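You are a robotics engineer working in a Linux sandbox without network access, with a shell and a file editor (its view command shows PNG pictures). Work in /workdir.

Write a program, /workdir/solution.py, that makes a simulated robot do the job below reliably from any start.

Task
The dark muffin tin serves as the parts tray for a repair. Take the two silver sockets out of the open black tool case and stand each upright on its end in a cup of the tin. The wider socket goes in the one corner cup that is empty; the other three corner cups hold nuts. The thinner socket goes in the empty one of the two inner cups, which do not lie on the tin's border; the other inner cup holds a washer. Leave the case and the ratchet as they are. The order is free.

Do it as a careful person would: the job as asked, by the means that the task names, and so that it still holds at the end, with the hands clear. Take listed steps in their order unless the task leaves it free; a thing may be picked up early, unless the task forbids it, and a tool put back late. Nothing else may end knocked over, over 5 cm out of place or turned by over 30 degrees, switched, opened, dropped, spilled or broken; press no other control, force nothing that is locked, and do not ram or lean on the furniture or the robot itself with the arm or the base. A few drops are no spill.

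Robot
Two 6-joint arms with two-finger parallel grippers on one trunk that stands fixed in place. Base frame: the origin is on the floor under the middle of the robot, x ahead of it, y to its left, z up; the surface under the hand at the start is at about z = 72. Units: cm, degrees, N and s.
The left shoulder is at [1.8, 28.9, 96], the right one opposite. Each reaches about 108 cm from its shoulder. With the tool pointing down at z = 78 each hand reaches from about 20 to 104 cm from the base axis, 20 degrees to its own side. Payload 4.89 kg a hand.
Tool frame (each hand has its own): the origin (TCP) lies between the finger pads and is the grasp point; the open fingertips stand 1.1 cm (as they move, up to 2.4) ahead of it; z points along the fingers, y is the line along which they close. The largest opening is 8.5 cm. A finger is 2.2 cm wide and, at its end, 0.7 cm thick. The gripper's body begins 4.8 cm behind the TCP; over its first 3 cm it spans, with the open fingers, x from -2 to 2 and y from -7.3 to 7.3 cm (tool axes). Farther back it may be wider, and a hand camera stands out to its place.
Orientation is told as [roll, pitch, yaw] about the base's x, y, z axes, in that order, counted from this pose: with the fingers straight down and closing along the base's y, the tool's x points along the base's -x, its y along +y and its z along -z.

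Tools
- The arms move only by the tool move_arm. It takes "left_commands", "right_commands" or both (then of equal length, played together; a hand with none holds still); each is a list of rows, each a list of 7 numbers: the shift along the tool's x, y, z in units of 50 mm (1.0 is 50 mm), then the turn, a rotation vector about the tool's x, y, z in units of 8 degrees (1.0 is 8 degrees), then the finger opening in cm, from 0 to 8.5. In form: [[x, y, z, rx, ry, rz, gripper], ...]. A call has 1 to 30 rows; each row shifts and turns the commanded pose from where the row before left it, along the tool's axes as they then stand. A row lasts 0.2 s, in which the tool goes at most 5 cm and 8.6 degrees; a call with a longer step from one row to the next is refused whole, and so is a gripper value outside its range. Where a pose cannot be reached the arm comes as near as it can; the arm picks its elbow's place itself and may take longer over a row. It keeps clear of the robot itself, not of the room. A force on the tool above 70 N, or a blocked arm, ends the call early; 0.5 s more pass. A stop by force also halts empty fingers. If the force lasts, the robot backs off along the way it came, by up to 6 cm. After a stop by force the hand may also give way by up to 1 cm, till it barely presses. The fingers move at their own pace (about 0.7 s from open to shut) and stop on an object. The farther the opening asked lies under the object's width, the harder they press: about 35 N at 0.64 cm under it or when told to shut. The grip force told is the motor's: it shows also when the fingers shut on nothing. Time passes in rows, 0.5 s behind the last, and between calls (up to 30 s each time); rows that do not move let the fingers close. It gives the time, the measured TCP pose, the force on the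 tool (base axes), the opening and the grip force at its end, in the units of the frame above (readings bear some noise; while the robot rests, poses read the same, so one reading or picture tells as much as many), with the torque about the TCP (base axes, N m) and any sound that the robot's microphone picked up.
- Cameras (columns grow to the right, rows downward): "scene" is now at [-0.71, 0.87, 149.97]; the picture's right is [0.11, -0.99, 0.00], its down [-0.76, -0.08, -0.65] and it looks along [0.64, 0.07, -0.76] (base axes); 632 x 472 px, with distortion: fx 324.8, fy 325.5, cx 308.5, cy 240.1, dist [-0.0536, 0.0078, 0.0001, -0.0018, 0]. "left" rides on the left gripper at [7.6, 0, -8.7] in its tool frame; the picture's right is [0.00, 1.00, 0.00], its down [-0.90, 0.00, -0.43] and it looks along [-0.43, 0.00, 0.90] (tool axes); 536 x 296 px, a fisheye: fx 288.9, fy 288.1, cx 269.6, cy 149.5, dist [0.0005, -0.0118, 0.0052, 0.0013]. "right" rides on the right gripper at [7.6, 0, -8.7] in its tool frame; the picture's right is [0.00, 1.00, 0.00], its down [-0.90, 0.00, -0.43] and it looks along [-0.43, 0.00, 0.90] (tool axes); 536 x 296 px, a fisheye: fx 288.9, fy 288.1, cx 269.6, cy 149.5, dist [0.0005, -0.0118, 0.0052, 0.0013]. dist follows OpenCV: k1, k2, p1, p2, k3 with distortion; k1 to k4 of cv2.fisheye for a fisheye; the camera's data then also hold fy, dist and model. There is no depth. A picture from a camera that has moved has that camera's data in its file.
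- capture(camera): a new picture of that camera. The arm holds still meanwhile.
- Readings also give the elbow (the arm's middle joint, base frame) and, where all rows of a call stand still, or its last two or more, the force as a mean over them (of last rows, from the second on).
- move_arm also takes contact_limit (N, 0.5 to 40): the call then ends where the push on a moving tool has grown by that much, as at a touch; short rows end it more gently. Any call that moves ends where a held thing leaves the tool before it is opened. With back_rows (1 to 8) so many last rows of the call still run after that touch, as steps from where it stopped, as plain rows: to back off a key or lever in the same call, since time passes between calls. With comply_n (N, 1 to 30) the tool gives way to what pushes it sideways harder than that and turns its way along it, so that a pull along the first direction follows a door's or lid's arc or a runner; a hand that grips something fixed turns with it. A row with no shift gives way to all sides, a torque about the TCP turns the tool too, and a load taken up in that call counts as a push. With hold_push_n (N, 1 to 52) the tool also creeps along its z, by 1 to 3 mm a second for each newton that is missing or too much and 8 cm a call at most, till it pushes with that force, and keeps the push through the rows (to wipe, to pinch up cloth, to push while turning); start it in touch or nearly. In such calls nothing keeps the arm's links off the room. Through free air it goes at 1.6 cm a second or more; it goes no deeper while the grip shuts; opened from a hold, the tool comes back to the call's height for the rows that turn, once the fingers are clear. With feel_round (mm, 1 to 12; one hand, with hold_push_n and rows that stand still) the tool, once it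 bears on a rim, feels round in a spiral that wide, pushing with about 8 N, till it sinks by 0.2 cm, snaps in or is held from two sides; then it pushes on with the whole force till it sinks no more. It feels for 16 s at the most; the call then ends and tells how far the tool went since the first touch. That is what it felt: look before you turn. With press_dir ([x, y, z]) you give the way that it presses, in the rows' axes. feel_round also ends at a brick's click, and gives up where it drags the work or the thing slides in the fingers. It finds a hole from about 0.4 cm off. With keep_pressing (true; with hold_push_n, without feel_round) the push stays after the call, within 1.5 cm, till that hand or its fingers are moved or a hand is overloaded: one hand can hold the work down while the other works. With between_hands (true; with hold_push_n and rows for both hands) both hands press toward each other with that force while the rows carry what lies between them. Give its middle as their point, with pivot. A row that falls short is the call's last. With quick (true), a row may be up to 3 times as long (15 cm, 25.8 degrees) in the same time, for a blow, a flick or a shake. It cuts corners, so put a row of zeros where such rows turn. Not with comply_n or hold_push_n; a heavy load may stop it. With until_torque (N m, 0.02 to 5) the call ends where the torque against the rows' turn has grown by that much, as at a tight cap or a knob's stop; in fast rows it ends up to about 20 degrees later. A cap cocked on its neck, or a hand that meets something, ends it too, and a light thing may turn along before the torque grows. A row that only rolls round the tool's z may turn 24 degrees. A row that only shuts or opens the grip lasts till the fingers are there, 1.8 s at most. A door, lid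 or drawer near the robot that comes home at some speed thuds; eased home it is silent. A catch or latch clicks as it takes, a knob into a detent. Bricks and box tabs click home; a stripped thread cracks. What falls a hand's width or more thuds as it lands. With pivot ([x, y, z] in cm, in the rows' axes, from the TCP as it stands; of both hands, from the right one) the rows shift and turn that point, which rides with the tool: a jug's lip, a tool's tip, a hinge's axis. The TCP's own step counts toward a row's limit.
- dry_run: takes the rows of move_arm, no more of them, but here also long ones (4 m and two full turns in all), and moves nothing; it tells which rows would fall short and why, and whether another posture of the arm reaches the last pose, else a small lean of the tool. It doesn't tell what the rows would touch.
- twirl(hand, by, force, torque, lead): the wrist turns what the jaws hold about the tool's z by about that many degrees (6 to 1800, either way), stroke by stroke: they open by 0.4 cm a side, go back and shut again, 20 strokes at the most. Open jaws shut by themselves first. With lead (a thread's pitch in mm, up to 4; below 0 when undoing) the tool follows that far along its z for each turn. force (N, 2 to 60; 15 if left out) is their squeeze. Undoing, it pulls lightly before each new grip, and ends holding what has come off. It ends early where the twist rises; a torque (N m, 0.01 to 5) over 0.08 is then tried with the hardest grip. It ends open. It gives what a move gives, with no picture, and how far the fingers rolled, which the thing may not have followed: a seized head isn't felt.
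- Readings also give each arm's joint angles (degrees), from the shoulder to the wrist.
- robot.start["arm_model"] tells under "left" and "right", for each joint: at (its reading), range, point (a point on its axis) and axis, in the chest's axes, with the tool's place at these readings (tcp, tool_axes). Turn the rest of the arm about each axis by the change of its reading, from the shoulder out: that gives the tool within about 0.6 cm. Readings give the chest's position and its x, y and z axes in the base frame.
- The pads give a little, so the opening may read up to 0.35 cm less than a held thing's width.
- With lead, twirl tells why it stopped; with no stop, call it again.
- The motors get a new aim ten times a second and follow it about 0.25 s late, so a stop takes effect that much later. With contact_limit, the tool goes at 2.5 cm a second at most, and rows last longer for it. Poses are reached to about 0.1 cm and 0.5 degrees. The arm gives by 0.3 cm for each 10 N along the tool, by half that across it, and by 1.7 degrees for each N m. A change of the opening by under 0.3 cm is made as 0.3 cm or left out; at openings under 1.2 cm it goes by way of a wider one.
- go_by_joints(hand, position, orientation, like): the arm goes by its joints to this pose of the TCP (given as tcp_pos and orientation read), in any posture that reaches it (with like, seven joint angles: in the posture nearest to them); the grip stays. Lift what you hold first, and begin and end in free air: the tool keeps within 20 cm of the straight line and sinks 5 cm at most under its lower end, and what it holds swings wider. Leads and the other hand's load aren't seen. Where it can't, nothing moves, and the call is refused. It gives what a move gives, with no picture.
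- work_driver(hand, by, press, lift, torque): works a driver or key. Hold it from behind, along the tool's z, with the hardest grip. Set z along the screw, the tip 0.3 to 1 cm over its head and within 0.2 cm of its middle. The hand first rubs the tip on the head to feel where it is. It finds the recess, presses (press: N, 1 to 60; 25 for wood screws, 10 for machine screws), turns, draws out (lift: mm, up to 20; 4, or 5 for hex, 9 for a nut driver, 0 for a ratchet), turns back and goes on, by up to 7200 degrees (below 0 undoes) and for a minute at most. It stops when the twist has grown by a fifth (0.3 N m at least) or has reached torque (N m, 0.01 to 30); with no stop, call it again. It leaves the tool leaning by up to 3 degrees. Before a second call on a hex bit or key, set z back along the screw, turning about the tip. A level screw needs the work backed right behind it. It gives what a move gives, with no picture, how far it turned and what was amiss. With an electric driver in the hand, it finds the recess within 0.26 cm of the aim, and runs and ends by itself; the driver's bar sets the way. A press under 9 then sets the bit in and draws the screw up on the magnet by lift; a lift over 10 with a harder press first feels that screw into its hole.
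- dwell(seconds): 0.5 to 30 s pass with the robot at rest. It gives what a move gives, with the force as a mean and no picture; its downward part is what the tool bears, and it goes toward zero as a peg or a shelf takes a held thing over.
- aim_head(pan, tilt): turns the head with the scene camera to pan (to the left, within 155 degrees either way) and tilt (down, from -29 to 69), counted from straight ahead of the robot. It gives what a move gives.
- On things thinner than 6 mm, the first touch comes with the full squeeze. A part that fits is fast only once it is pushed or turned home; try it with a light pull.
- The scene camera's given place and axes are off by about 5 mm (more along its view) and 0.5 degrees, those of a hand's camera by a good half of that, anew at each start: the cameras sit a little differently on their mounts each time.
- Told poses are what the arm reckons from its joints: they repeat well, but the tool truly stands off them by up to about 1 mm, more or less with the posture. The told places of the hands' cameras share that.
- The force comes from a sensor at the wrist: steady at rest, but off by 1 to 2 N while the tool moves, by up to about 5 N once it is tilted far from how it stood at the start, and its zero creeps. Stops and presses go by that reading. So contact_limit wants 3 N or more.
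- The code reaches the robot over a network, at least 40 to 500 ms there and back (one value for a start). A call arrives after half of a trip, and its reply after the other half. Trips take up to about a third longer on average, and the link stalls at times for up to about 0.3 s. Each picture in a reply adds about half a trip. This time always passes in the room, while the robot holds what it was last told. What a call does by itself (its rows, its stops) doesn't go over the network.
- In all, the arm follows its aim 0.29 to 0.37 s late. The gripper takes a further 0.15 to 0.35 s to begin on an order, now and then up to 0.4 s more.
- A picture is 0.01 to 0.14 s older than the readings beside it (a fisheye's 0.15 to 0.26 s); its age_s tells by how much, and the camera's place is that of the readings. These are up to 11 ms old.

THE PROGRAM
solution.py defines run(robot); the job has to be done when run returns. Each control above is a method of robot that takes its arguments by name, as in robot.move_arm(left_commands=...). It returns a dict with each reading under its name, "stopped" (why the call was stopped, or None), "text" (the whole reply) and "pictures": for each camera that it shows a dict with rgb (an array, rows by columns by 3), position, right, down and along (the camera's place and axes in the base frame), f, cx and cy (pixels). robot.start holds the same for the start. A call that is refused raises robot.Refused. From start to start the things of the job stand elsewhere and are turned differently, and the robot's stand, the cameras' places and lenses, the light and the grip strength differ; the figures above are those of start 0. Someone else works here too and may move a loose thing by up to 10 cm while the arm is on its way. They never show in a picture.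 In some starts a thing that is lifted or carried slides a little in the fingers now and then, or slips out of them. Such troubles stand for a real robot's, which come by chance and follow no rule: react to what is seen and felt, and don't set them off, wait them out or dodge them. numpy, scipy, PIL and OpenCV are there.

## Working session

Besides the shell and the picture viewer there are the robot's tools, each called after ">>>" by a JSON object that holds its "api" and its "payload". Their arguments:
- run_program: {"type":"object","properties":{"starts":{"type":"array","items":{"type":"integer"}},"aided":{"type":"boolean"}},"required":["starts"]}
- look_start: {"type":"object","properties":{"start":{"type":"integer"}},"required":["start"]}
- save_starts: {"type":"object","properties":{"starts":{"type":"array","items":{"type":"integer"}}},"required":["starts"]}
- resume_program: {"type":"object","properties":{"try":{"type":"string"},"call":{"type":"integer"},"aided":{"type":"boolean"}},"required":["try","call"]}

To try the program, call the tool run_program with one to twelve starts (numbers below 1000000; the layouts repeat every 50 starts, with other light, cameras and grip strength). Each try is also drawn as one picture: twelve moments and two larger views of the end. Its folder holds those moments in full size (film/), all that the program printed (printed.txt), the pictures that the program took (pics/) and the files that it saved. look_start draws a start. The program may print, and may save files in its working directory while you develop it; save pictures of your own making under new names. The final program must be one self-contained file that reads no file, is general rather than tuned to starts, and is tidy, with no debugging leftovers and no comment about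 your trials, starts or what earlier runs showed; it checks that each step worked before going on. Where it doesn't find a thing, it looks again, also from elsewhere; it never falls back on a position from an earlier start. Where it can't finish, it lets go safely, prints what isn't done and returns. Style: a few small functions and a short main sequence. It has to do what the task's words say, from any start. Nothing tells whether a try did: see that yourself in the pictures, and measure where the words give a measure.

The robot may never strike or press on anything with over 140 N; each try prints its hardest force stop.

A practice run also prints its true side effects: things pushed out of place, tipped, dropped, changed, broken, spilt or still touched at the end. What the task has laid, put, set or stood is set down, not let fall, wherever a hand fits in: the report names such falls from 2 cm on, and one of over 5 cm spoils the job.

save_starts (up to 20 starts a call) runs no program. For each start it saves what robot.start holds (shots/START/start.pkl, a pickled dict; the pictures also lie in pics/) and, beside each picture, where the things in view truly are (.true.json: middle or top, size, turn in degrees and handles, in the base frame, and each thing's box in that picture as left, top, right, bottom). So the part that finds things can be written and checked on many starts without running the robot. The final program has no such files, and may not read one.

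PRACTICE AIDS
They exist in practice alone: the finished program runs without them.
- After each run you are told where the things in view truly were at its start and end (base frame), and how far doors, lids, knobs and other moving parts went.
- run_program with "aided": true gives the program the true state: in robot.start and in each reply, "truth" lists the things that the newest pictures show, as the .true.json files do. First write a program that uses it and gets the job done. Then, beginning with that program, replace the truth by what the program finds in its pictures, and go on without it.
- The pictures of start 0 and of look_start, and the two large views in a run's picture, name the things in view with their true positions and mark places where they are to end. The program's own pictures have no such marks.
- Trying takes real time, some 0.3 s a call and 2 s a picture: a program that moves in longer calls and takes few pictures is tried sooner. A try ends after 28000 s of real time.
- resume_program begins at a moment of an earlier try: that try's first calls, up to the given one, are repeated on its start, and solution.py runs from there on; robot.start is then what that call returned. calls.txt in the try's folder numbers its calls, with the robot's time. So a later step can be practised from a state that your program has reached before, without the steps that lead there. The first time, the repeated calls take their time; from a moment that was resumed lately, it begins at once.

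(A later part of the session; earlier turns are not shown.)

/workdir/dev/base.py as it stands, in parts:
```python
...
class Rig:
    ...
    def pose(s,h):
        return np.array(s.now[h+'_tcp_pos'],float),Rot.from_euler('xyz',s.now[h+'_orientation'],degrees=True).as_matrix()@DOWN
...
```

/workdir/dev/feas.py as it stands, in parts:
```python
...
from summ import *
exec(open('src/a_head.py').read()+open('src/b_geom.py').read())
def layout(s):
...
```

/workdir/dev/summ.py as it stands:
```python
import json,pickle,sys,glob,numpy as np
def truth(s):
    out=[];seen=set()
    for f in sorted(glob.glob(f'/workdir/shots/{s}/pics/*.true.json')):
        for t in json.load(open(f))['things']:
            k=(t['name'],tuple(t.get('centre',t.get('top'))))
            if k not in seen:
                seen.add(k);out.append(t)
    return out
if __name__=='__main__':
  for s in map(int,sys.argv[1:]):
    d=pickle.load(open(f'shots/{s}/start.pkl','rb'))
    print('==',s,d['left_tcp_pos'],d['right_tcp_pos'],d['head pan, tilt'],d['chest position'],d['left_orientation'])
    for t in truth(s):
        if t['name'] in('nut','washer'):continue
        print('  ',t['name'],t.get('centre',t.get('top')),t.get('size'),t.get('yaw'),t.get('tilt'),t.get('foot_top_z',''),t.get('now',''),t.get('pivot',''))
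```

View /workdir/dev/v.png

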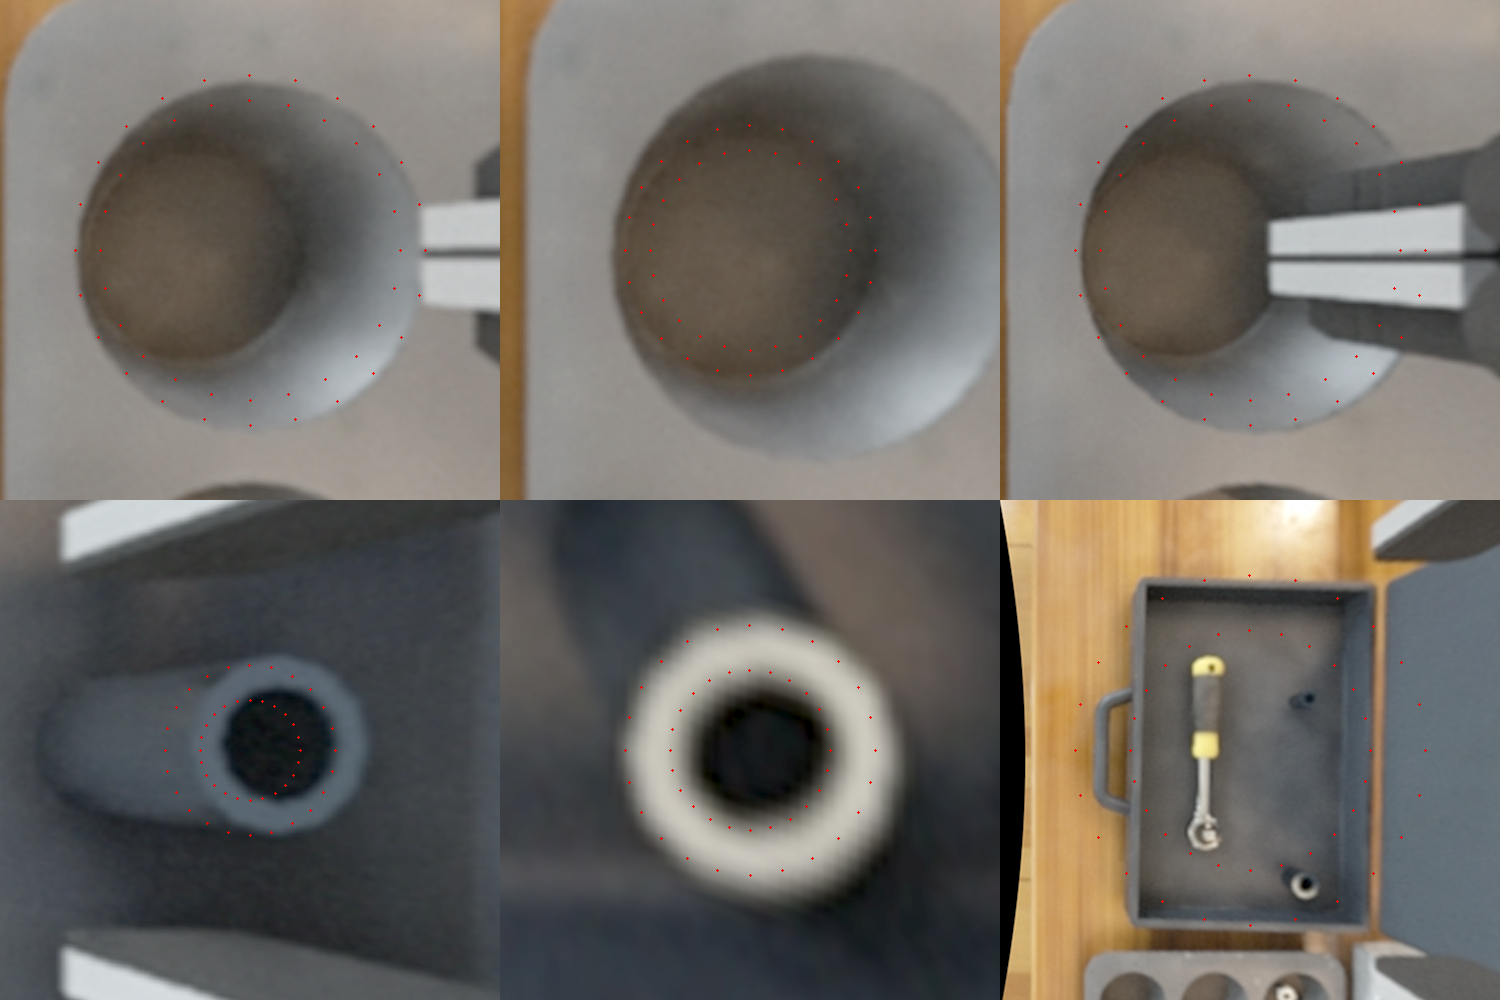

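```bash
cd /workdir && cp src/b_geom.py dev/b_geom_old.py && sed -i "s#open('src/b_geom.py')#open('dev/b_geom_old.py')#; s#open('src/a_head.py')#open('dev/a_head_old.py')#" dev/feas.py && cp src/a_head.py dev/a_head_old.py
cat > src/a_head.py <<'E'
"""Stand the two sockets from the tool case in their cups of the muffin tin.

Lengths are in cm and angles in degrees, in the base frame unless said otherwise.
A place is (x, y, yaw) on the table.  A pose is (x, y, z, pitch, yaw) of a TCP: the
fingers always close level, and a positive pitch leans the wrist away from the camera.
"""
from collections import namedtuple
from itertools import product

import cv2
import numpy as np
from scipy import ndimage, optimize
from scipy.sparse.csgraph import dijkstra
from scipy.spatial.transform import Rotation

TABLE = 72.0
CASE_HALF, CASE_FLOOR, CASE_RIM = np.array([17.5, 12.0]), TABLE + 0.8, TABLE + 4.5
TIN_HALF, CUP_FLOOR, TIN_RIM = np.array([17.5, 13.25]), TABLE + 0.4, TABLE + 3.3
CUP_RADIUS, CUP_FLOOR_RADIUS = 3.5, 2.5
CUPS = np.array(list(product((-12.0, -4.0, 4.0, 12.0), (-8.3, 0.0, 8.3))))
CORNER_CUPS, INNER_CUPS = [0, 2, 9, 11], [4, 7]
RADIUS = {"wide": 1.25, "thin": 0.86}
LENGTH = 2.6
SIDES = {"left": 1, "right": -1}
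HOVER = 6.5
E
cat > src/b_geom.py <<'E'


# ---------------------------------------------------------------- geometry

def turned(yaw):
    cos, sin = np.cos(np.radians(yaw)), np.sin(np.radians(yaw))
    return np.array([[cos, -sin, 0], [sin, cos, 0], [0, 0, 1]])


def wrapped(angle):
    return (angle + 180) % 360 - 180


def norm(vectors):
    return np.sqrt(np.einsum("...i,...i", vectors, vectors))


def at_height(xy, z):
    xy = np.asarray(xy, float)[..., :2]
    return np.concatenate([xy, np.full_like(xy[..., :1], z)], axis=-1)


def to_base(place, points):
    return np.asarray(points) @ turned(place[2]).T + [place[0], place[1], 0]


def to_local(place, points):
    return (np.asarray(points) - [place[0], place[1], 0]) @ turned(place[2])


def tool_axes(poses):
    """The tool's x, y and z axes at each pose, as the rows of a matrix."""
    pitch, yaw = np.radians(poses[..., 3]), np.radians(poses[..., 4])
    cp, sp, cy, sy = np.cos(pitch), np.sin(pitch), np.cos(yaw), np.sin(yaw)
    axes = [-cp * cy, -cp * sy, sp, -sy, cy, 0 * cy, -sp * cy, -sp * sy, -cp]
    return np.stack(axes, -1).reshape(*poses.shape[:-1], 3, 3)


def poses_at(point, spot, pitch, yaw):
    """The poses that bring a spot of the tool's frame to a point; all four broadcast."""
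    poses = np.stack(np.broadcast_arrays(*np.moveaxis(point, -1, 0), pitch, yaw), -1) * 1.0
    poses[..., :3] -= np.einsum("...i,...ij->...j", spot, tool_axes(poses))
    return poses


def raised(poses, by):
    return poses + [0, 0, by, 0, 0]


# ---------------------------------------------------------------- obstacles
# An obstacle is a function that gives the distance of points from it.

def box(place, centre, half, lean=0):
    axes = turned(place[2]) @ Rotation.from_euler("x", -lean, degrees=True).as_matrix()
    centre = to_base(place, centre)
    return lambda points: norm(np.maximum(np.abs((points - centre) @ axes) - half, 0))


def case_obstacles(case):
    """The lid, which leans back from the hinge, its latch and the case's walls."""
    def walls(points):
        local = np.abs(to_local(case, points))
        beside = np.abs((local[..., :2] - CASE_HALF + 0.3).max(-1)) - 0.3
        return np.hypot(np.maximum(beside, 0), np.maximum(local[..., 2] - CASE_RIM, 0))

    return [box(case, (0, 15.3, TABLE + 16.3), (18, 1.8, 12.5), 10),
            box(case, (11.5, 17.6, TABLE + 29.2), (3.2, 1.2, 1.7), 10), walls]


def tin_obstacle(tin):
    slab = box(tin, (0, 0, TABLE), (*TIN_HALF, TIN_RIM - TABLE))
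    slope = (CUP_RADIUS - CUP_FLOOR_RADIUS) / (TIN_RIM - CUP_FLOOR)

    def distance(points):
        x, y, z = np.moveaxis(np.abs(to_local(tin, points)), -1, 0)
        off_axis = np.hypot(np.abs(x - 8) - 4, np.minimum(y, np.abs(y - 8.3)))
        room = CUP_RADIUS - slope * np.maximum(TIN_RIM - z, 0) - off_axis
        return np.hypot(slab(points), np.maximum(room, 0))

    return distance


# ---------------------------------------------------------------- the arm's reach and room

def arm_heading(hand, poses):
    """The bearing (radians) of the upright plane in which the arm bends."""
    wrist = poses[..., :3] - 24.2 * tool_axes(poses)[..., 2, :]
    dx, dy = wrist[..., 0] - 6, wrist[..., 1] - 42 * SIDES[hand]
    return np.arctan2(dy, dx) + SIDES[hand] * np.arcsin(13.4 / np.maximum(np.hypot(dx, dy), 14))


def unwound(hand, poses):
    """The same poses with the yaw counted the way round that the wrist can turn."""
    heading = np.degrees(arm_heading(hand, poses))
    return np.concatenate([poses[..., :4], (heading + wrapped(poses[..., 4] - heading))[..., None]], -1)


def arm_shape(hand, poses):
    """The links as (from, to, radius, balls), the arm's stretch and the wrist's roll."""
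    side, up = SIDES[hand], np.array([0.0, 0.0, 1.0])
    shoulder = np.array([6.0, 42.0 * side, 96.0])
    x, _, z = np.moveaxis(tool_axes(poses), -2, 0)
    heading = arm_heading(hand, poses)
    ahead = np.stack([np.cos(heading), np.sin(heading), 0 * heading], -1)
    out = side * np.cross(up, ahead)
    link = np.cross(z, side * out)
    link /= norm(link)[..., None]
    wrist = poses[..., :3] - 24.2 * z
    knuckle = wrist - 10 * link
    span = knuckle + 13.4 * out - shoulder
    stretch = norm(span)
    rise = np.arcsin(span[..., 2] / stretch) + np.arccos(
        np.clip((stretch ** 2 + 42.5 ** 2 - 39.2 ** 2) / (2 * 42.5 * stretch), -1, 1))
    elbow = shoulder + 42.5 * (np.cos(rise)[..., None] * ahead + np.sin(rise)[..., None] * up)
    roll = np.degrees(np.arccos(np.clip(-(x * link).sum(-1), -1, 1)))
    links = [(elbow - 14 * out, elbow, 6.0, 3), (elbow - 0.7 * out, knuckle + 12.7 * out, 4.0, 14),
             (knuckle + 14.7 * out, knuckle, 4.2, 5), (knuckle - link, wrist + link, 4.2, 4),
             (wrist - 2 * z, wrist + 14 * z, 4.2, 6)]
    return links, stretch, roll


def hand_balls(opening):
    """Balls (x, y, z, radius) in the tool's frame that fill the gripper and its camera."""
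    half = opening / 2
    finger = [(0.7, half + 0.4, 1.9, 0.45), (-0.7, half + 0.4, 1.9, 0.45), (0.6, half + 0.6, 0, 0.6),
              (-0.6, half + 0.6, 0, 0.6), (0, half + 1.9, -2.8, 1.5), (0, 5.2, -6.3, 1.8)]
    return np.array([(x, side * y, z, radius) for x, y, z, radius in finger for side in (-1, 1)]
                    + [(0, 0, -5, 2.3), (7.6, 0, -8.7, 2.5)])


def risk(hand, poses, obstacles, opening):
    """A cost that grows near things and near the arm's limits; infinite out of reach."""
    links, stretch, roll = arm_shape(hand, poses)
    within = (stretch > 25) & (stretch < 81.55) & (roll < 171)
    balls, reached = hand_balls(opening), poses[within]
    centres = np.concatenate([np.linspace(a[within], b[within], n, axis=1) for a, b, _, n in links]
                             + [reached[:, None, :3] + balls[:, :3] @ tool_axes(reached)], 1)
    radii = np.concatenate([[radius] * n for *_, radius, n in links] + [balls[:, 3]])
    margins = 0.12 + 0.17 * radii
    total = 2 * np.exp((stretch[within] - 81.5) / 0.7) + 0.3 * (roll[within] / 171) ** 8
    for distance in [centres[..., 2] - TABLE + 0.5] + [obstacle(centres) for obstacle in obstacles]:
        total += 12 * np.exp(((radii - distance) / margins).max(-1, initial=-99))
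    costs = np.full(within.shape, np.inf)
    costs[within] = total
    return costs


def steps_between(start, end, step):
    """Poses up to the end that lie at most step cm and twice as many degrees apart."""
    count = max(norm((end - start)[:3]), norm((end - start)[3:]) / 2) / step
    return np.linspace(start, end, int(np.ceil(max(count, 1))) + 1)[1:]


def plan_route(hand, start, goal, obstacles, opening, lowest):
    """Corner poses of a short, low-risk way through a road map, or None."""
    rng = np.random.default_rng(0)
    ends = unwound(hand, np.array([start, goal]))
    share = rng.choice([0, 0, 0.25, 0.5, 0.75, 1, 1], (600, 1))
    nodes = ends[0] + share * (ends[1] - ends[0]) + rng.normal(size=(600, 5)) * [8, 8, 0, 10, 15]
    nodes[:, 2] = lowest + rng.uniform(0, 1, 600) * (114 - lowest)
    nodes = np.vstack([raised(ends, by) for by in (6, 14, 27)] + [nodes])
    nodes = np.vstack([ends, nodes[risk(hand, nodes, obstacles, opening) < 1.5][:120]])
    weights = norm((nodes[:, None] - nodes) * [1, 1, 1, 0.2, 0.1]) + 3
    tried = set()
    while len(tried) < 2500:
        before = dijkstra(weights, indices=1, return_predecessors=True)[1]
        if before[0] < 0:
            break
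        way = [0]
        while way[-1] != 1:
            way.append(before[way[-1]])
        fresh = [edge for edge in zip(way, way[1:]) if edge not in tried]
        if not fresh:
            return nodes[way[1:]]
        for a, b in fresh:
            costs = risk(hand, steps_between(nodes[a], nodes[b], 1), obstacles, opening)
            weights[b, a] += costs.sum() if costs.max() < 40 else np.inf
        tried.update(fresh)
    return None
E
cat > src/c_plan.py <<'E'


# ---------------------------------------------------------------- choosing a grasp

Socket = namedtuple("Socket", "name centre axis")
Socket.__doc__ = "A socket's middle, and the yaw of its axis if it lies, None if it stands."
Transfer = namedtuple("Transfer", "cost hand pick put spot target")

YAWS = np.arange(-180.0, 180, 5)


def pick_opening(name):
    return 2 * RADIUS[name] + 1.4


def release_opening(name):
    return 2 * RADIUS[name] + 0.5


def down_in_tool(pitch):
    return np.stack([-np.sin(np.radians(pitch)), 0 * pitch, np.cos(np.radians(pitch))], -1)


def standing_grasps():
    """Pitch, the socket's middle in the tool's frame and cost of each way to hold it."""
    pitch = np.concatenate([np.arange(-30.0, 61, 5), [50, 55, 60]])
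    by_tips = np.arange(len(pitch)) >= len(pitch) - 3
    spot = np.where(by_tips[:, None], [0.5, 0, 1.9], [0, 0, 1.5]) + 0.6 * down_in_tool(pitch)
    return pitch, spot, ((pitch - 5) / 35) ** 2 + 3 * by_tips


def best_yaws(hand, point, spots, pitches, yaws, obstacles, opening):
    """For each grasp, the least risk of coming straight down on a point, and that pose."""
    poses = poses_at(point, spots[:, None], pitches[:, None], yaws)
    costs = risk(hand, poses, obstacles, opening)
    hopeful = costs < 40
    costs[hopeful] += risk(hand, raised(poses[hopeful], HOVER), obstacles, opening) / 2
    costs[~hopeful] = np.inf
    best = np.arange(len(poses)), costs.argmin(1)
    return costs[best], poses[best]


def lean_in_cup(pitch):
    return (pitch / 24) ** 4


def plan_transfer(socket, cup, rests, obstacles):
    """The best next move: into the cup, or else to a rest from where a better grasp can."""
    pitch, spot, own = standing_grasps()
    wide, narrow = pick_opening(socket.name), release_opening(socket.name)
    picks = {hand: best_yaws(hand, socket.centre, spot, pitch, YAWS, obstacles, wide) for hand in SIDES}
    puts = {hand: best_yaws(hand, cup, spot, pitch, YAWS, obstacles, narrow) for hand in SIDES}
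    finish = {hand: puts[hand][0] + own + lean_in_cup(pitch) for hand in SIDES}

    def option(hand, costs, poses, target):
        costs = costs + picks[hand][0]
        k = costs.argmin()
        return Transfer(costs[k], hand, picks[hand][1][k], poses[k], spot[k], target)

    options = [option(hand, finish[hand], puts[hand][1], cup) for hand in SIDES]
    regrasp = 4
    if min(o.cost for o in options) > min((picks[hand][0] + own).min() for hand in SIDES) + min(f.min() for f in finish.values()) + regrasp:
        for rest in rests:
            there = {hand: best_yaws(hand, rest, spot, pitch, YAWS[::2], obstacles, wide) for hand in SIDES}
            onward = min((there[hand][0] + finish[hand]).min() for hand in SIDES) + regrasp
            options += [option(hand, there[hand][0] + own + onward, there[hand][1], rest) for hand in SIDES]
    return min(options, key=lambda o: o.cost)
E
cat > dev/lay.py <<'E'
import sys,time;sys.path.insert(0,'/workdir/dev')
from summ import *
exec(''.join(open(f).read() for f in sorted(glob.glob('/workdir/src/*.py'))))
np.set_printoptions(precision=2,suppress=True,linewidth=170)
def layout(s):
    T=truth(s)
    c=[t for t in T if t['name']=='tool case'][0]
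    m=[t for t in T if t['name']=='muffin tin' and 'centre' in t][0]
    case=np.array([*c['centre'][:2],c['yaw']]);case[:2]=to_base(case,[0,2.13,0])[:2]
    return case,np.array([*m['centre'][:2],m['yaw']])
E
cat > dev/plantest.py <<'E'
from lay import *
for s in range(40):
    case,tin=layout(s)
    obs=case_obstacles(case)+[tin_obstacle(tin),box(case,(0,-4,74.4),(10,1.7,1.6))]
    rests=to_base(case,at_height(list(product(np.linspace(-13.5,13.5,9),(-8,-4,0,4))),74.1))
    rests=rests[np.min([o(rests) for o in obs],0)>2.4]
    for name,sk,cup in(('wide',(13.1,6),(-12,-8.3)),('thin',(-5.9,6),(-4,0))):
        c=to_base(case,[*sk,74.1]);cup=to_base(tin,[*cup,73.7]);line=f'{s} {name}'
        for k in range(3):
            t0=time.time();p=plan_transfer(Socket(name,c,None),cup,rests,obs);t1=time.time()
            r=plan_route(p.hand,raised(p.pick,HOVER),raised(p.put,HOVER),obs,3,82)
            line+=f' | {p.hand} c{p.cost:.1f} p{p.pick[3]:.0f} y{p.pick[4]:.0f}>{p.put[4]:.0f} n{0 if r is None else len(r)} z{0 if r is None else r[:,2].max():.0f} ({t1-t0:.1f}s {time.time()-t1:.1f}s)'
            if p.target is cup:break
            c=p.target;line+=str(to_local(case,c)[:2])
        print(line)
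E
time python3 dev/plantest.py
```

```text
0 wide | left c2.3 p-15 y-110>40 n3 z84 (0.2s 0.1s)
0 thin | left c3.6 p25 y85>160 n3 z97 (0.1s 2.9s)
1 wide | left c2.0 p20 y120>60 n1 z82 (0.1s 0.0s)
1 thin | left c2.2 p-20 y-45>-45 n1 z82 (0.1s 0.0s)
2 wide | right c8.9 p45 y-140>-60 n1 z82 (0.5s 0.0s)[-10.12   4.  ] | right c0.8 p0 y50>10 n1 z82 (0.2s 0.0s)
2 thin | right c0.4 p-10 y80>10 n1 z82 (0.2s 0.0s)
3 wide | right c1.6 p-10 y-45>55 n1 z82 (0.2s 0.0s)
3 thin | left c2.2 p25 y-130>120 n3 z87 (0.1s 0.8s)
4 wide | left c6.2 p25 y-35>0 n1 z83 (0.7s 0.0s)[-3.37  4.  ] | right c1.3 p15 y-20>-20 n2 z84 (0.2s 0.0s)
4 thin | right c1.4 p-15 y-175>10 n1 z82 (0.2s 0.0s)
5 wide | left c8.9 p30 y-35>50 n1 z82 (0.6s 0.0s)[-3.37  4.  ] | right c2.6 p20 y-45>-15 n2 z84 (0.1s 0.0s)
5 thin | right c1.7 p20 y-30>-40 n1 z82 (0.1s 0.0s)
6 wide | left c6.5 p25 y-115>35 n3 z85 (0.1s 0.1s)
6 thin | right c0.8 p-15 y45>10 n1 z82 (0.2s 0.0s)
7 wide | left c1.5 p-10 y-85>35 n2 z83 (0.1s 0.0s)
7 thin | left c0.9 p-15 y-45>-40 n2 z84 (0.1s 0.2s)
8 wide | right c4.1 p-20 y25>40 n1 z82 (0.1s 0.0s)
8 thin | left c2.2 p-20 y-15>-45 n1 z82 (0.1s 0.0s)
9 wide | right c7.9 p40 y-70>-80 n1 z82 (0.7s 0.0s)[-10.12   4.  ] | right c1.2 p15 y30>-10 n1 z82 (0.2s 0.0s)
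9 thin | right c1.0 p-15 y170>10 n1 z82 (0.2s 0.0s)
10 wide | right c6.7 p40 y-125>-40 n1 z82 (0.5s 0.0s)[-10.13   4.  ] | right c0.8 p0 y70>10 n1 z82 (0.2s 0.0s)
10 thin | right c0.3 p-5 y110>5 n1 z82 (0.1s 0.0s)
11 wide | right c11.4 p50 y-135>-90 n1 z82 (0.4s 0.0s)[-6.75  4.  ] | right c0.8 p0 y80>10 n1 z82 (0.2s 0.0s)
11 thin | right c0.4 p-5 y100>10 n1 z82 (0.1s 0.0s)
12 wide | left c2.5 p-20 y-140>-30 n2 z91 (0.2s 0.4s)
12 thin | left c4.1 p30 y55>-140 n0 z0 (0.1s 5.6s)
13 wide | right c2.5 p-20 y10>25 n1 z82 (0.2s 0.0s)
13 thin | right c0.4 p-10 y50>15 n1 z82 (0.2s 0.0s)
14 wide | left c1.5 p-10 y-125>0 n2 z83 (0.2s 0.0s)
14 thin | left c0.7 p-15 y-40>5 n2 z92 (0.2s 0.2s)
15 wide | left c5.3 p25 y-30>-180 n3 z103 (0.1s 3.0s)
15 thin | right c6.6 p25 y-50>-45 n1 z82 (0.5s 0.0s)
16 wide | left c9.0 p25 y-30>40 n1 z83 (0.6s 0.0s)[3.38 4.  ] | right c2.6 p20 y-60>-45 n2 z86 (0.2s 0.0s)
16 thin | right c1.4 p-15 y170>10 n1 z82 (0.1s 0.0s)
17 wide | left c3.5 p-25 y-15>-10 n1 z82 (0.1s 0.0s)
17 thin | left c0.3 p-5 y40>-40 n1 z82 (0.2s 0.0s)
18 wide | left c4.8 p-25 y-145>-30 n3 z91 (0.2s 0.4s)
18 thin | left c7.1 p-10 y-90>130 n1 z83 (0.7s 0.0s)[13.5 -8. ] | right c2.4 p15 y140>-20 n3 z110 (0.2s 3.3s)
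19 wide | right c8.4 p45 y-130>-40 n1 z82 (0.7s 0.0s)[-10.13   4.  ] | right c0.8 p0 y70>15 n1 z82 (0.2s 0.0s)
19 thin | right c0.4 p-5 y110>15 n1 z82 (0.2s 0.0s)
20 wide | left c1.5 p-10 y-55>-10 n1 z82 (0.2s 0.0s)
20 thin | left c0.4 p-5 y-10>-45 n1 z82 (0.2s 0.0s)
21 wide | left c1.7 p-15 y-120>25 n3 z89 (0.2s 0.1s)
21 thin | left c5.1 p-10 y-70>-140 n1 z83 (0.6s 0.0s)[13.5  4. ] | right c0.8 p-10 y10>50 n3 z95 (0.2s 0.6s)
22 wide | left c1.5 p-10 y-60>-15 n1 z82 (0.2s 0.0s)
22 thin | left c0.4 p-10 y-15>-45 n1 z82 (0.1s 0.0s)
23 wide | left c7.3 p25 y20>-140 n2 z86 (0.1s 0.1s)
23 thin | right c0.4 p-10 y130>25 n1 z82 (0.1s 0.0s)
24 wide | right c3.7 p20 y165>-120 n5 z108 (0.2s 5.2s)
24 thin | left c6.4 p-5 y-75>20 n1 z83 (0.7s 0.0s)[13.5 -0. ] | right c2.2 p-20 y15>25 n3 z105 (0.1s 1.5s)
25 wide | right c7.3 p40 y-135>-50 n1 z82 (0.7s 0.0s)[-10.13   4.  ] | right c0.8 p0 y60>10 n1 z82 (0.2s 0.0s)
25 thin | right c0.4 p-5 y100>10 n1 z82 (0.2s 0.0s)
26 wide | left c9.3 p20 y30>-20 n1 z83 (0.8s 0.0s)[13.5 -4. ] | right c4.7 p20 y135>-45 n3 z111 (0.2s 3.1s)
26 thin | left c6.6 p-10 y-95>130 n1 z83 (0.7s 0.0s)[13.5 -8. ] | right c1.9 p15 y125>-25 n2 z111 (0.2s 1.9s)
27 wide | left c2.4 p-20 y-130>-30 n2 z91 (0.2s 0.2s)
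27 thin | left c3.5 p25 y60>-145 n3 z108 (0.1s 4.6s)
28 wide | left c23.0 p50 y-150>-180 n2 z84 (0.5s 0.1s)[-3.37  4.  ] | right c1.3 p-15 y45>15 n1 z82 (0.2s 0.0s)
28 thin | right c0.7 p-15 y50>5 n1 z82 (0.1s 0.0s)
29 wide | left c2.2 p20 y45>-165 n3 z90 (0.2s 1.7s)
29 thin | left c5.9 p-15 y-55>-140 n1 z83 (0.6s 0.0s)[13.5  4. ] | right c1.4 p-15 y5>35 n4 z96 (0.2s 0.9s)
30 wide | left c6.0 p25 y-30>90 n1 z83 (0.8s 0.0s)[-13.5  -4. ] | right c1.0 p5 y-75>-25 n3 z84 (0.2s 0.1s)
30 thin | right c1.7 p20 y-20>-25 n2 z84 (0.2s 0.0s)
31 wide | right c4.6 p25 y-70>-35 n1 z82 (0.2s 0.0s)
31 thin | right c0.9 p-15 y165>15 n1 z82 (0.2s 0.0s)
32 wide | left c8.0 p20 y40>-40 n1 z83 (0.9s 0.0s)[13.5 -8. ] | right c3.0 p15 y60>-35 n3 z109 (0.2s 4.3s)
32 thin | left c6.0 p20 y40>-40 n1 z83 (0.8s 0.0s)[13.5 -8. ] | right c1.3 p10 y135>-25 n3 z105 (0.2s 2.3s)
33 wide | left c1.5 p-10 y-35>5 n1 z82 (0.2s 0.0s)
33 thin | left c0.7 p-15 y10>-45 n1 z82 (0.1s 0.0s)
34 wide | right c1.5 p-10 y-45>25 n1 z82 (0.1s 0.0s)
34 thin | right c1.9 p-20 y35>5 n1 z82 (0.1s 0.0s)
35 wide | right c1.5 p-10 y-45>55 n1 z82 (0.2s 0.0s)
35 thin | left c0.4 p-10 y0>-45 n1 z82 (0.2s 0.0s)
36 wide | right c5.3 p30 y-140>-30 n1 z82 (0.2s 0.0s)
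36 thin | right c0.3 p-5 y90>15 n1 z82 (0.2s 0.0s)
37 wide | left c5.3 p30 y-35>-175 n4 z95 (0.2s 0.9s)
37 thin | right c1.6 p20 y-20>-15 n2 z84 (0.2s 0.0s)
38 wide | left c5.9 p30 y45>165 n3 z101 (0.7s 2.2s)
38 thin | left c6.8 p-10 y-80>-140 n1 z83 (0.6s 0.0s)[13.5  4. ] | right c2.3 p20 y-170>-65 n3 z107 (0.2s 2.7s)
39 wide | right c1.7 p-15 y-35>10 n1 z82 (0.1s 0.0s)
39 thin | right c1.8 p-20 y35>20 n1 z82 (0.1s 0.0s)
real	1m18.667s
user	1m14.578s
sys	0m3.907s
```

```bash
cd /workdir && python3 - <<'E'
s=open('src/b_geom.py').read()
s=s[:s.index('def plan_route')]+'''def leg_costs(hand, legs, obstacles, opening):
    """The summed risk along each straight leg; infinite where it would run into something."""
    samples = [steps_between(start, end, 2) for start, end in legs]
    costs = risk(hand, np.vstack(samples), obstacles, opening)
    costs[costs > BLOCKED] = np.inf
    return np.add.reduceat(costs, np.cumsum([0] + [len(poses) for poses in samples[:-1]]))


def plan_route(hand, start, goal, obstacles, opening):
    """The corner poses of a short, low-risk way through a road map, or None."""
    ends = unwound(hand, np.array([start, goal]))
    straight = risk(hand, np.vstack([ends[0], steps_between(*ends, 1)]), obstacles, opening)
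    if straight.max() < min(max(straight[0], straight[-1]) + 0.5, BLOCKED):
        return ends[1:]
    rng = np.random.default_rng(0)
    share = rng.uniform(-0.2, 1.2, (900, 1)).clip(0, 1)
    nodes = ends[0] + share * (ends[1] - ends[0]) + rng.normal(size=(900, 5)) * [11, 9, 0, 10, 15]
    nodes[:, 2] = TABLE + rng.uniform(11, 42, 900)
    nodes = np.vstack([raised(ends, by) for by in (6, 14, 27)] + [nodes])
    nodes = np.vstack([ends, nodes[risk(hand, nodes, obstacles, opening) < 2][:260]])
    lengths = norm((nodes[:, None] - nodes) * [1, 1, 1, 0.2, 0.1])
    linked = lengths.argsort(1).argsort(1) < 16
    linked[:2] = True
    a, b = np.nonzero(np.triu(linked | linked.T, 1))
    weights = np.full(lengths.shape, np.inf)
    weights[a, b] = 3 + lengths[a, b] + 2 * leg_costs(hand, zip(nodes[a], nodes[b]), obstacles, opening)
    following = dijkstra(weights, directed=False, indices=1, return_predecessors=True)[1]
    way = [following[0]]
    while way[-1] > 1:
        way.append(following[way[-1]])
    return nodes[way] if way[-1] == 1 else None
'''
open('src/b_geom.py','w').write(s)
open('src/a_head.py','a').write('BLOCKED = 40\n')
s=open('src/c_plan.py').read()
s=s[:s.index('def best_yaws')]+'''def approaches(hand, point, spots, pitches, yaws, obstacles, opening):
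    """By grasp and yaw, the risk of coming straight down on a point, and the pose."""
    poses = unwound(hand, poses_at(point, spots[:, None], pitches[:, None], yaws))
    costs = risk(hand, poses, obstacles, opening)
    hopeful = costs < BLOCKED
    costs[hopeful] += risk(hand, raised(poses[hopeful], HOVER), obstacles, opening) / 2
    costs[~hopeful] = np.inf
    return costs, poses


def best_transfer(hand, picks, puts, spots, grasp_costs, target):
    """The cheapest grasp with the yaws to take the socket and to set it down."""
    twist = np.abs(picks[1][:, :, None, 4] - puts[1][:, None, :, 4])
    costs = picks[0][:, :, None] + puts[0][:, None, :] + grasp_costs[:, None, None] + twist / 300
    grasp, pick, put = np.unravel_index(costs.argmin(), costs.shape)
    return Transfer(costs.min(), hand, picks[1][grasp, pick], puts[1][grasp, put], spots[grasp], target)


def plan_transfer(socket, cup, rests, obstacles):
    """The best next move: into the cup, or else to a rest from where a better grasp can."""
    pitch, spot, own = standing_grasps()
    into_cup = own + (pitch / 25) ** 4
    wide, narrow = pick_opening(socket.name), release_opening(socket.name)
    picks = {hand: approaches(hand, socket.centre, spot, pitch, YAWS, obstacles, wide) for hand in SIDES}
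    puts = {hand: approaches(hand, cup, spot, pitch, YAWS, obstacles, narrow) for hand in SIDES}
    options = [best_transfer(hand, picks[hand], puts[hand], spot, into_cup, cup) for hand in SIDES]
    regrasp = 4
    for rest in rests if min(option.cost for option in options) > regrasp else []:
        there = {hand: approaches(hand, rest, spot, pitch, YAWS[::2], obstacles, wide) for hand in SIDES}
        onward = min(best_transfer(hand, there[hand], puts[hand], spot, into_cup, cup).cost for hand in SIDES)
        options += [best_transfer(hand, picks[hand], there[hand], spot, own + regrasp + onward, rest) for hand in SIDES]
    return min(options, key=lambda option: option.cost)
'''
s=s.replace("((pitch - 5) / 35) ** 2","((pitch - 12) / 28) ** 2")
open('src/c_plan.py','w').write(s)
E
sed -i 's/obs,3,82)/obs,3)/' dev/plantest.py; time python3 dev/plantest.py | grep -E 'n0|n[3-9]|\['
```

```text
2 wide | right c9.3 p45 y-140>-60 n1 z82 (0.5s 0.0s)[-10.12   4.  ] | right c0.9 p10 y-30>-30 n1 z82 (0.1s 0.0s)
4 wide | left c6.1 p25 y-35>-20 n1 z83 (0.6s 0.0s)[-3.37  4.  ] | right c1.2 p15 y-20>-20 n2 z84 (0.1s 0.8s)
5 wide | left c9.0 p30 y-35>50 n1 z82 (0.6s 0.0s)[-3.37  4.  ] | right c2.5 p20 y-45>-40 n2 z84 (0.1s 0.7s)
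7 thin | left c1.4 p-15 y-40>-40 n3 z86 (0.1s 0.7s)
9 wide | left c7.8 p25 y-30>-40 n1 z83 (0.7s 0.0s)[-10.12   4.  ] | right c1.1 p15 y30>30 n1 z82 (0.1s 0.0s)
10 wide | right c7.0 p40 y-125>-90 n1 z82 (0.5s 0.0s)[-6.75  4.  ] | right c0.9 p10 y-10>-10 n1 z82 (0.2s 0.0s)
11 wide | right c11.9 p50 y-135>-90 n1 z82 (0.5s 0.0s)[-6.75  4.  ] | right c1.0 p0 y75>75 n1 z82 (0.2s 0.0s)
12 wide | left c3.3 p20 y35>-205 n3 z91 (0.2s 1.6s)
12 thin | left c4.3 p30 y50>-140 n4 z105 (0.6s 0.7s)
15 wide | left c5.5 p25 y-30>-180 n5 z94 (0.4s 1.2s)
16 wide | left c9.0 p25 y-30>40 n1 z83 (0.4s 0.0s)[3.38 4.  ] | right c2.4 p20 y-60>-60 n2 z84 (0.1s 0.7s)
18 wide | left c5.6 p25 y35>-200 n4 z103 (0.6s 1.3s)
18 thin | left c7.3 p35 y60>-145 n3 z110 (0.4s 0.4s)
19 wide | right c8.8 p45 y-130>-40 n1 z82 (0.6s 0.0s)[-10.13   4.  ] | right c0.9 p10 y-5>-5 n1 z82 (0.2s 0.0s)
21 wide | left c2.6 p15 y50>-170 n5 z89 (0.1s 1.3s)
21 thin | left c5.7 p25 y75>50 n1 z83 (0.6s 0.0s)[13.5  4. ] | right c1.2 p10 y190>145 n3 z89 (0.2s 0.8s)
24 wide | right c4.4 p20 y165>-110 n4 z110 (0.7s 1.6s)
24 thin | left c7.2 p20 y55>40 n1 z83 (0.6s 0.0s)[13.5 -0. ] | right c2.9 p-20 y20>20 n5 z107 (0.1s 0.8s)
25 wide | right c7.6 p40 y-135>-100 n1 z82 (0.6s 0.0s)[-6.75  4.  ] | right c0.9 p10 y-20>-20 n1 z82 (0.1s 0.0s)
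26 wide | left c9.4 p20 y30>-0 n1 z83 (0.7s 0.0s)[13.5 -4. ] | right c4.8 p20 y135>155 n3 z97 (0.7s 0.9s)
26 thin | left c6.9 p25 y50>-50 n1 z83 (0.7s 0.0s)[13.5 -8. ] | right c1.8 p15 y125>125 n2 z110 (0.2s 0.8s)
27 wide | left c3.2 p20 y45>-200 n5 z101 (0.2s 1.5s)
27 thin | left c3.9 p25 y60>-145 n4 z105 (0.1s 0.6s)
28 wide | left c23.3 p50 y-150>-180 n2 z87 (0.4s 0.7s)[-3.37  4.  ] | right c1.4 p15 y-130>-130 n1 z82 (0.1s 0.0s)
29 wide | left c2.7 p20 y45>-165 n5 z92 (0.1s 1.3s)
29 thin | left c6.4 p30 y95>40 n1 z82 (0.4s 0.0s)[13.5  4. ] | right c1.6 p15 y185>150 n3 z89 (0.1s 0.5s)
30 wide | left c6.1 p25 y-30>30 n1 z83 (0.6s 0.0s)[-6.75  4.  ] | right c1.4 p15 y-10>-20 n2 z85 (0.1s 0.8s)
32 wide | left c8.3 p20 y40>-40 n1 z83 (0.6s 0.0s)[13.5 -8. ] | right c3.1 p15 y60>-5 n5 z108 (0.1s 0.9s)
32 thin | left c6.2 p20 y40>-40 n1 z83 (0.7s 0.0s)[13.5 -8. ] | right c1.3 p10 y135>135 n2 z110 (0.2s 0.7s)
37 wide | left c5.3 p30 y-35>-170 n4 z92 (0.7s 1.2s)
38 wide | left c6.2 p30 y45>-195 n4 z102 (0.6s 1.4s)
38 thin | left c6.9 p25 y70>40 n1 z83 (0.4s 0.0s)[13.5  4. ] | right c2.4 p20 y190>145 n3 z89 (0.1s 0.7s)
real	1m0.048s
user	0m53.005s
sys	0m6.912s
```

```bash
cd /workdir && cat > src/e_rig.py <<'E'


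# ---------------------------------------------------------------- moving

class Setback(Exception):
    """A step did not work out; the things have to be looked at anew."""


class Hand:
    """One arm with its gripper and camera."""

    def __init__(self, robot, name):
        self.robot, self.name = robot, name
        self.readings = robot.start
        self.opening = min(self.read("finger_gap"), 8.5)

    def read(self, what):
        return np.array(self.readings[f"{self.name}_{what}"], float)

    @property
    def pose(self):
        return unwound(self.name, np.append(self.read("tcp_pos"), self.read("orientation")[1:]))

    def send(self, rows, **options):
        """Play the rows; gives why they were stopped, or None."""
        for first in range(0, len(rows), 30):
            commands = [[*map(float, row), float(self.opening)] for row in rows[first:first + 30]]
            self.readings = self.robot.move_arm(**{f"{self.name}_commands": commands}, **options)
            if self.readings["stopped"]:
                break
        return self.readings["stopped"]

    def follow(self, corners, step=3.5, **options):
        """Go in straight lines through the poses; gives why it was stopped, or None."""
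        corners = np.vstack([self.pose, unwound(self.name, np.array(corners))])
        poses = np.vstack([steps_between(a, b, step) for a, b in zip(corners, corners[1:])])
        lean = Rotation.from_euler("xyz", self.read("orientation"), degrees=True)
        position, axes, rows = corners[0, :3], lean.apply(np.diag([-1.0, 1.0, -1.0])), []
        for pose, next_axes in zip(poses, tool_axes(poses)):
            turn = Rotation.from_matrix(axes @ next_axes.T).as_rotvec(degrees=True)
            rows.append([*axes @ (pose[:3] - position) / 5, *turn / 8])
            position, axes = pose[:3], next_axes
        return self.send(rows + [[0] * 6] * 2, **options)

    def travel(self, goal, obstacles):
        way = plan_route(self.name, self.pose, goal, obstacles, max(self.opening, 3.5))
        if way is None:
            raise Setback(f"no free way for the {self.name} hand")
        stopped = self.follow(way)
        if stopped or norm((self.pose - goal)[:3]) > 1.5:
            raise Setback(f"the {self.name} hand did not arrive ({stopped})")

    def grip(self, opening):
        self.opening = opening
        self.send([[0] * 6])
        return self.read("finger_gap")
E
cat > dev/log.py <<'E'


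import pickle as _pickle, time as _time
np.set_printoptions(precision=2, suppress=True, linewidth=170)
class Logged:
    def __init__(s, robot):
        s.r = robot; s.start = robot.start; s.Refused = robot.Refused; s.n = 0; s.now = dict(robot.start); s.truth = {}; s.tag = ''
        s.note(robot.start)
    def note(s, rep):
        for t in rep.get('truth') or []:
            if 'centre' not in t or t['name'] in ('nut', 'tool case lid'): continue
            k = t['name']
            if k == 'socket': k = 'wide' if min(t['size']) > 2.1 else 'thin'
            old = s.truth.get(k)
            if old and (np.abs(np.subtract(old['centre'], t['centre'])).max() > 0.15 or abs(old.get('tilt', 0) - t.get('tilt', 0)) > 2):
                print('      TRUTH', k, t['centre'], t.get('yaw'), 'tilt', t.get('tilt'))
            s.truth[k] = t
    def move_arm(s, **kw):
        rep = s.r.move_arm(**kw); s.now.update(rep)
        h = 'left' if 'left_commands' in kw else 'right'
        extra = [l for l in rep['text'].split('\n') if not l.startswith(('t:', 'left_', 'right_', 'chest', 'head pan', 'left joints allow', 'right joints allow'))]
        print('   ', rep['t'], h[0], len(kw[h + '_commands']), rep[h + '_tcp_pos'], rep[h + '_orientation'], 'F', rep[h + '_force'], 'gap', rep[h + '_finger_gap'], rep[h + '_grip_force'], rep['stopped'] or '', extra or '')
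        s.note(rep)
        return rep
    def capture(s, camera):
        rep = s.r.capture(camera=camera); s.note(rep)
        d = dict(pic=rep['pictures'][camera], truth=rep.get('truth'), known=dict(s.truth), now={k: v for k, v in s.now.items() if k not in ('pictures', 'truth', 'arm_model', 'text')}, cam=camera, tag=s.tag)
        _pickle.dump(d, open(f'cap_{s.n:03d}_{camera}_{s.tag}.pkl', 'wb')); print('    cap', s.n, camera, s.tag); s.n += 1
        return rep
    def __getattr__(s, k):
        return getattr(s.r, k)
E
cat > dev/aided.py <<'E'

def run(robot):
    robot = Logged(robot)
    hands = {n: Hand(robot, n) for n in SIDES}
    def cap(c, tag):
        robot.tag = tag; robot.capture(c)
    SURV = {'left': [72, 17, 116, 8, 0], 'right': [68, -25, 116, 8, 0]}
    robot.aim_head(pan=0, tilt=45)
    for n, h in hands.items():
        p = h.pose; p[2] = 116
        h.follow([p, SURV[n]])
    for c in ('scene', 'left', 'right'): cap(c, 'survey')
    def world():
        T = robot.truth
        case = np.array([*T['tool case']['centre'][:2], T['tool case']['yaw']]); case[:2] = to_base(case, [0, 2.13, 0])[:2]
        tin = np.array([*T['muffin tin']['centre'][:2], T['muffin tin']['yaw']])
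        rat = np.array([*T['ratchet']['centre'][:2], T['ratchet']['yaw']])
        return case, tin, case_obstacles(case) + [tin_obstacle(tin), box(rat, (0, 0, 74.4), (10, 1.7, 1.6))]
    for name, loc, cupl in (('wide', (13.1, 6), (-12, -8.3)), ('thin', (-5.9, 6), (-4, 0))):
        for k in range(4):
          try:
            case, tin, obs = world()
            t = robot.truth.get(name)
            c = np.array(t['centre']) if t else to_base(case, [*loc, 74.1])
            if t and (20 < t['tilt'] < 160 or c[2] < 70): print('LYING', t); break
            rests = to_base(case, at_height(list(product(np.linspace(-13.5, 13.5, 9), (-8, -4, 0, 4))), 74.1))
            o = robot.truth.get('thin' if name == 'wide' else 'wide')
            if o: obs = obs + [box([*o['centre'][:2], 0], (0, 0, 74.1), (1, 1, 1.3))]
            rests = rests[np.min([o(rests) for o in obs], 0) > 2.4]
            cup = to_base(tin, [*cupl, 73.7])
            p = plan_transfer(Socket(name, c, None), cup, rests, obs)
            print(name, p)
            h = hands[p.hand]; other = hands['left' if p.hand == 'right' else 'right']
            other.travel(np.array([42, 55 * SIDES[other.name], 114, 0, 0.]), obs)
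            h.opening = pick_opening(name)
            h.travel(raised(p.pick, HOVER), obs); cap(h.name, 'hover' + name)
            c2 = np.array(robot.truth[name]['centre'])
            if norm(c2 - c) > 1: raise Setback('moved')
            pick = p.pick + [*(c2 - c), 0, 0]
            if h.follow([pick], step=0.5, contact_limit=6):
                h.follow([raised(pick, HOVER)]); raise Setback('touch')
            h.grip(0)
            h.follow([raised(pick, HOVER)], step=2); cap(h.name, 'lift' + name)
            h.travel(raised(p.put, HOVER), obs); cap(h.name, 'over' + name)
            put = p.put
            if p.target is cup:
                put = put + [*(to_base(world()[1], [*cupl, 73.7]) - cup), 0, 0]
            h.follow([raised(put, HOVER), raised(put, 3.5)], step=1.5); cap(h.name, 'near' + name)
            h.follow([raised(put, 0.6)], step=0.5, contact_limit=4) or h.follow([raised(put, -0.4)], step=0.15, contact_limit=3)
            print('put error', h.pose - put)
            h.grip(release_opening(name))
            h.follow([raised(put, HOVER)], step=1.5); h.grip(pick_opening(name)); cap(h.name, 'after' + name)
            if p.target is cup: break
          except Setback as e:
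            print('SETBACK', e); cap('scene', 'setback'); cap(h.name, 'setback')
    cap('scene', 'end')
E
cat src/a_head.py src/b_geom.py src/c_plan.py src/e_rig.py dev/log.py dev/aided.py > solution.py
```

```text
(no output)
```

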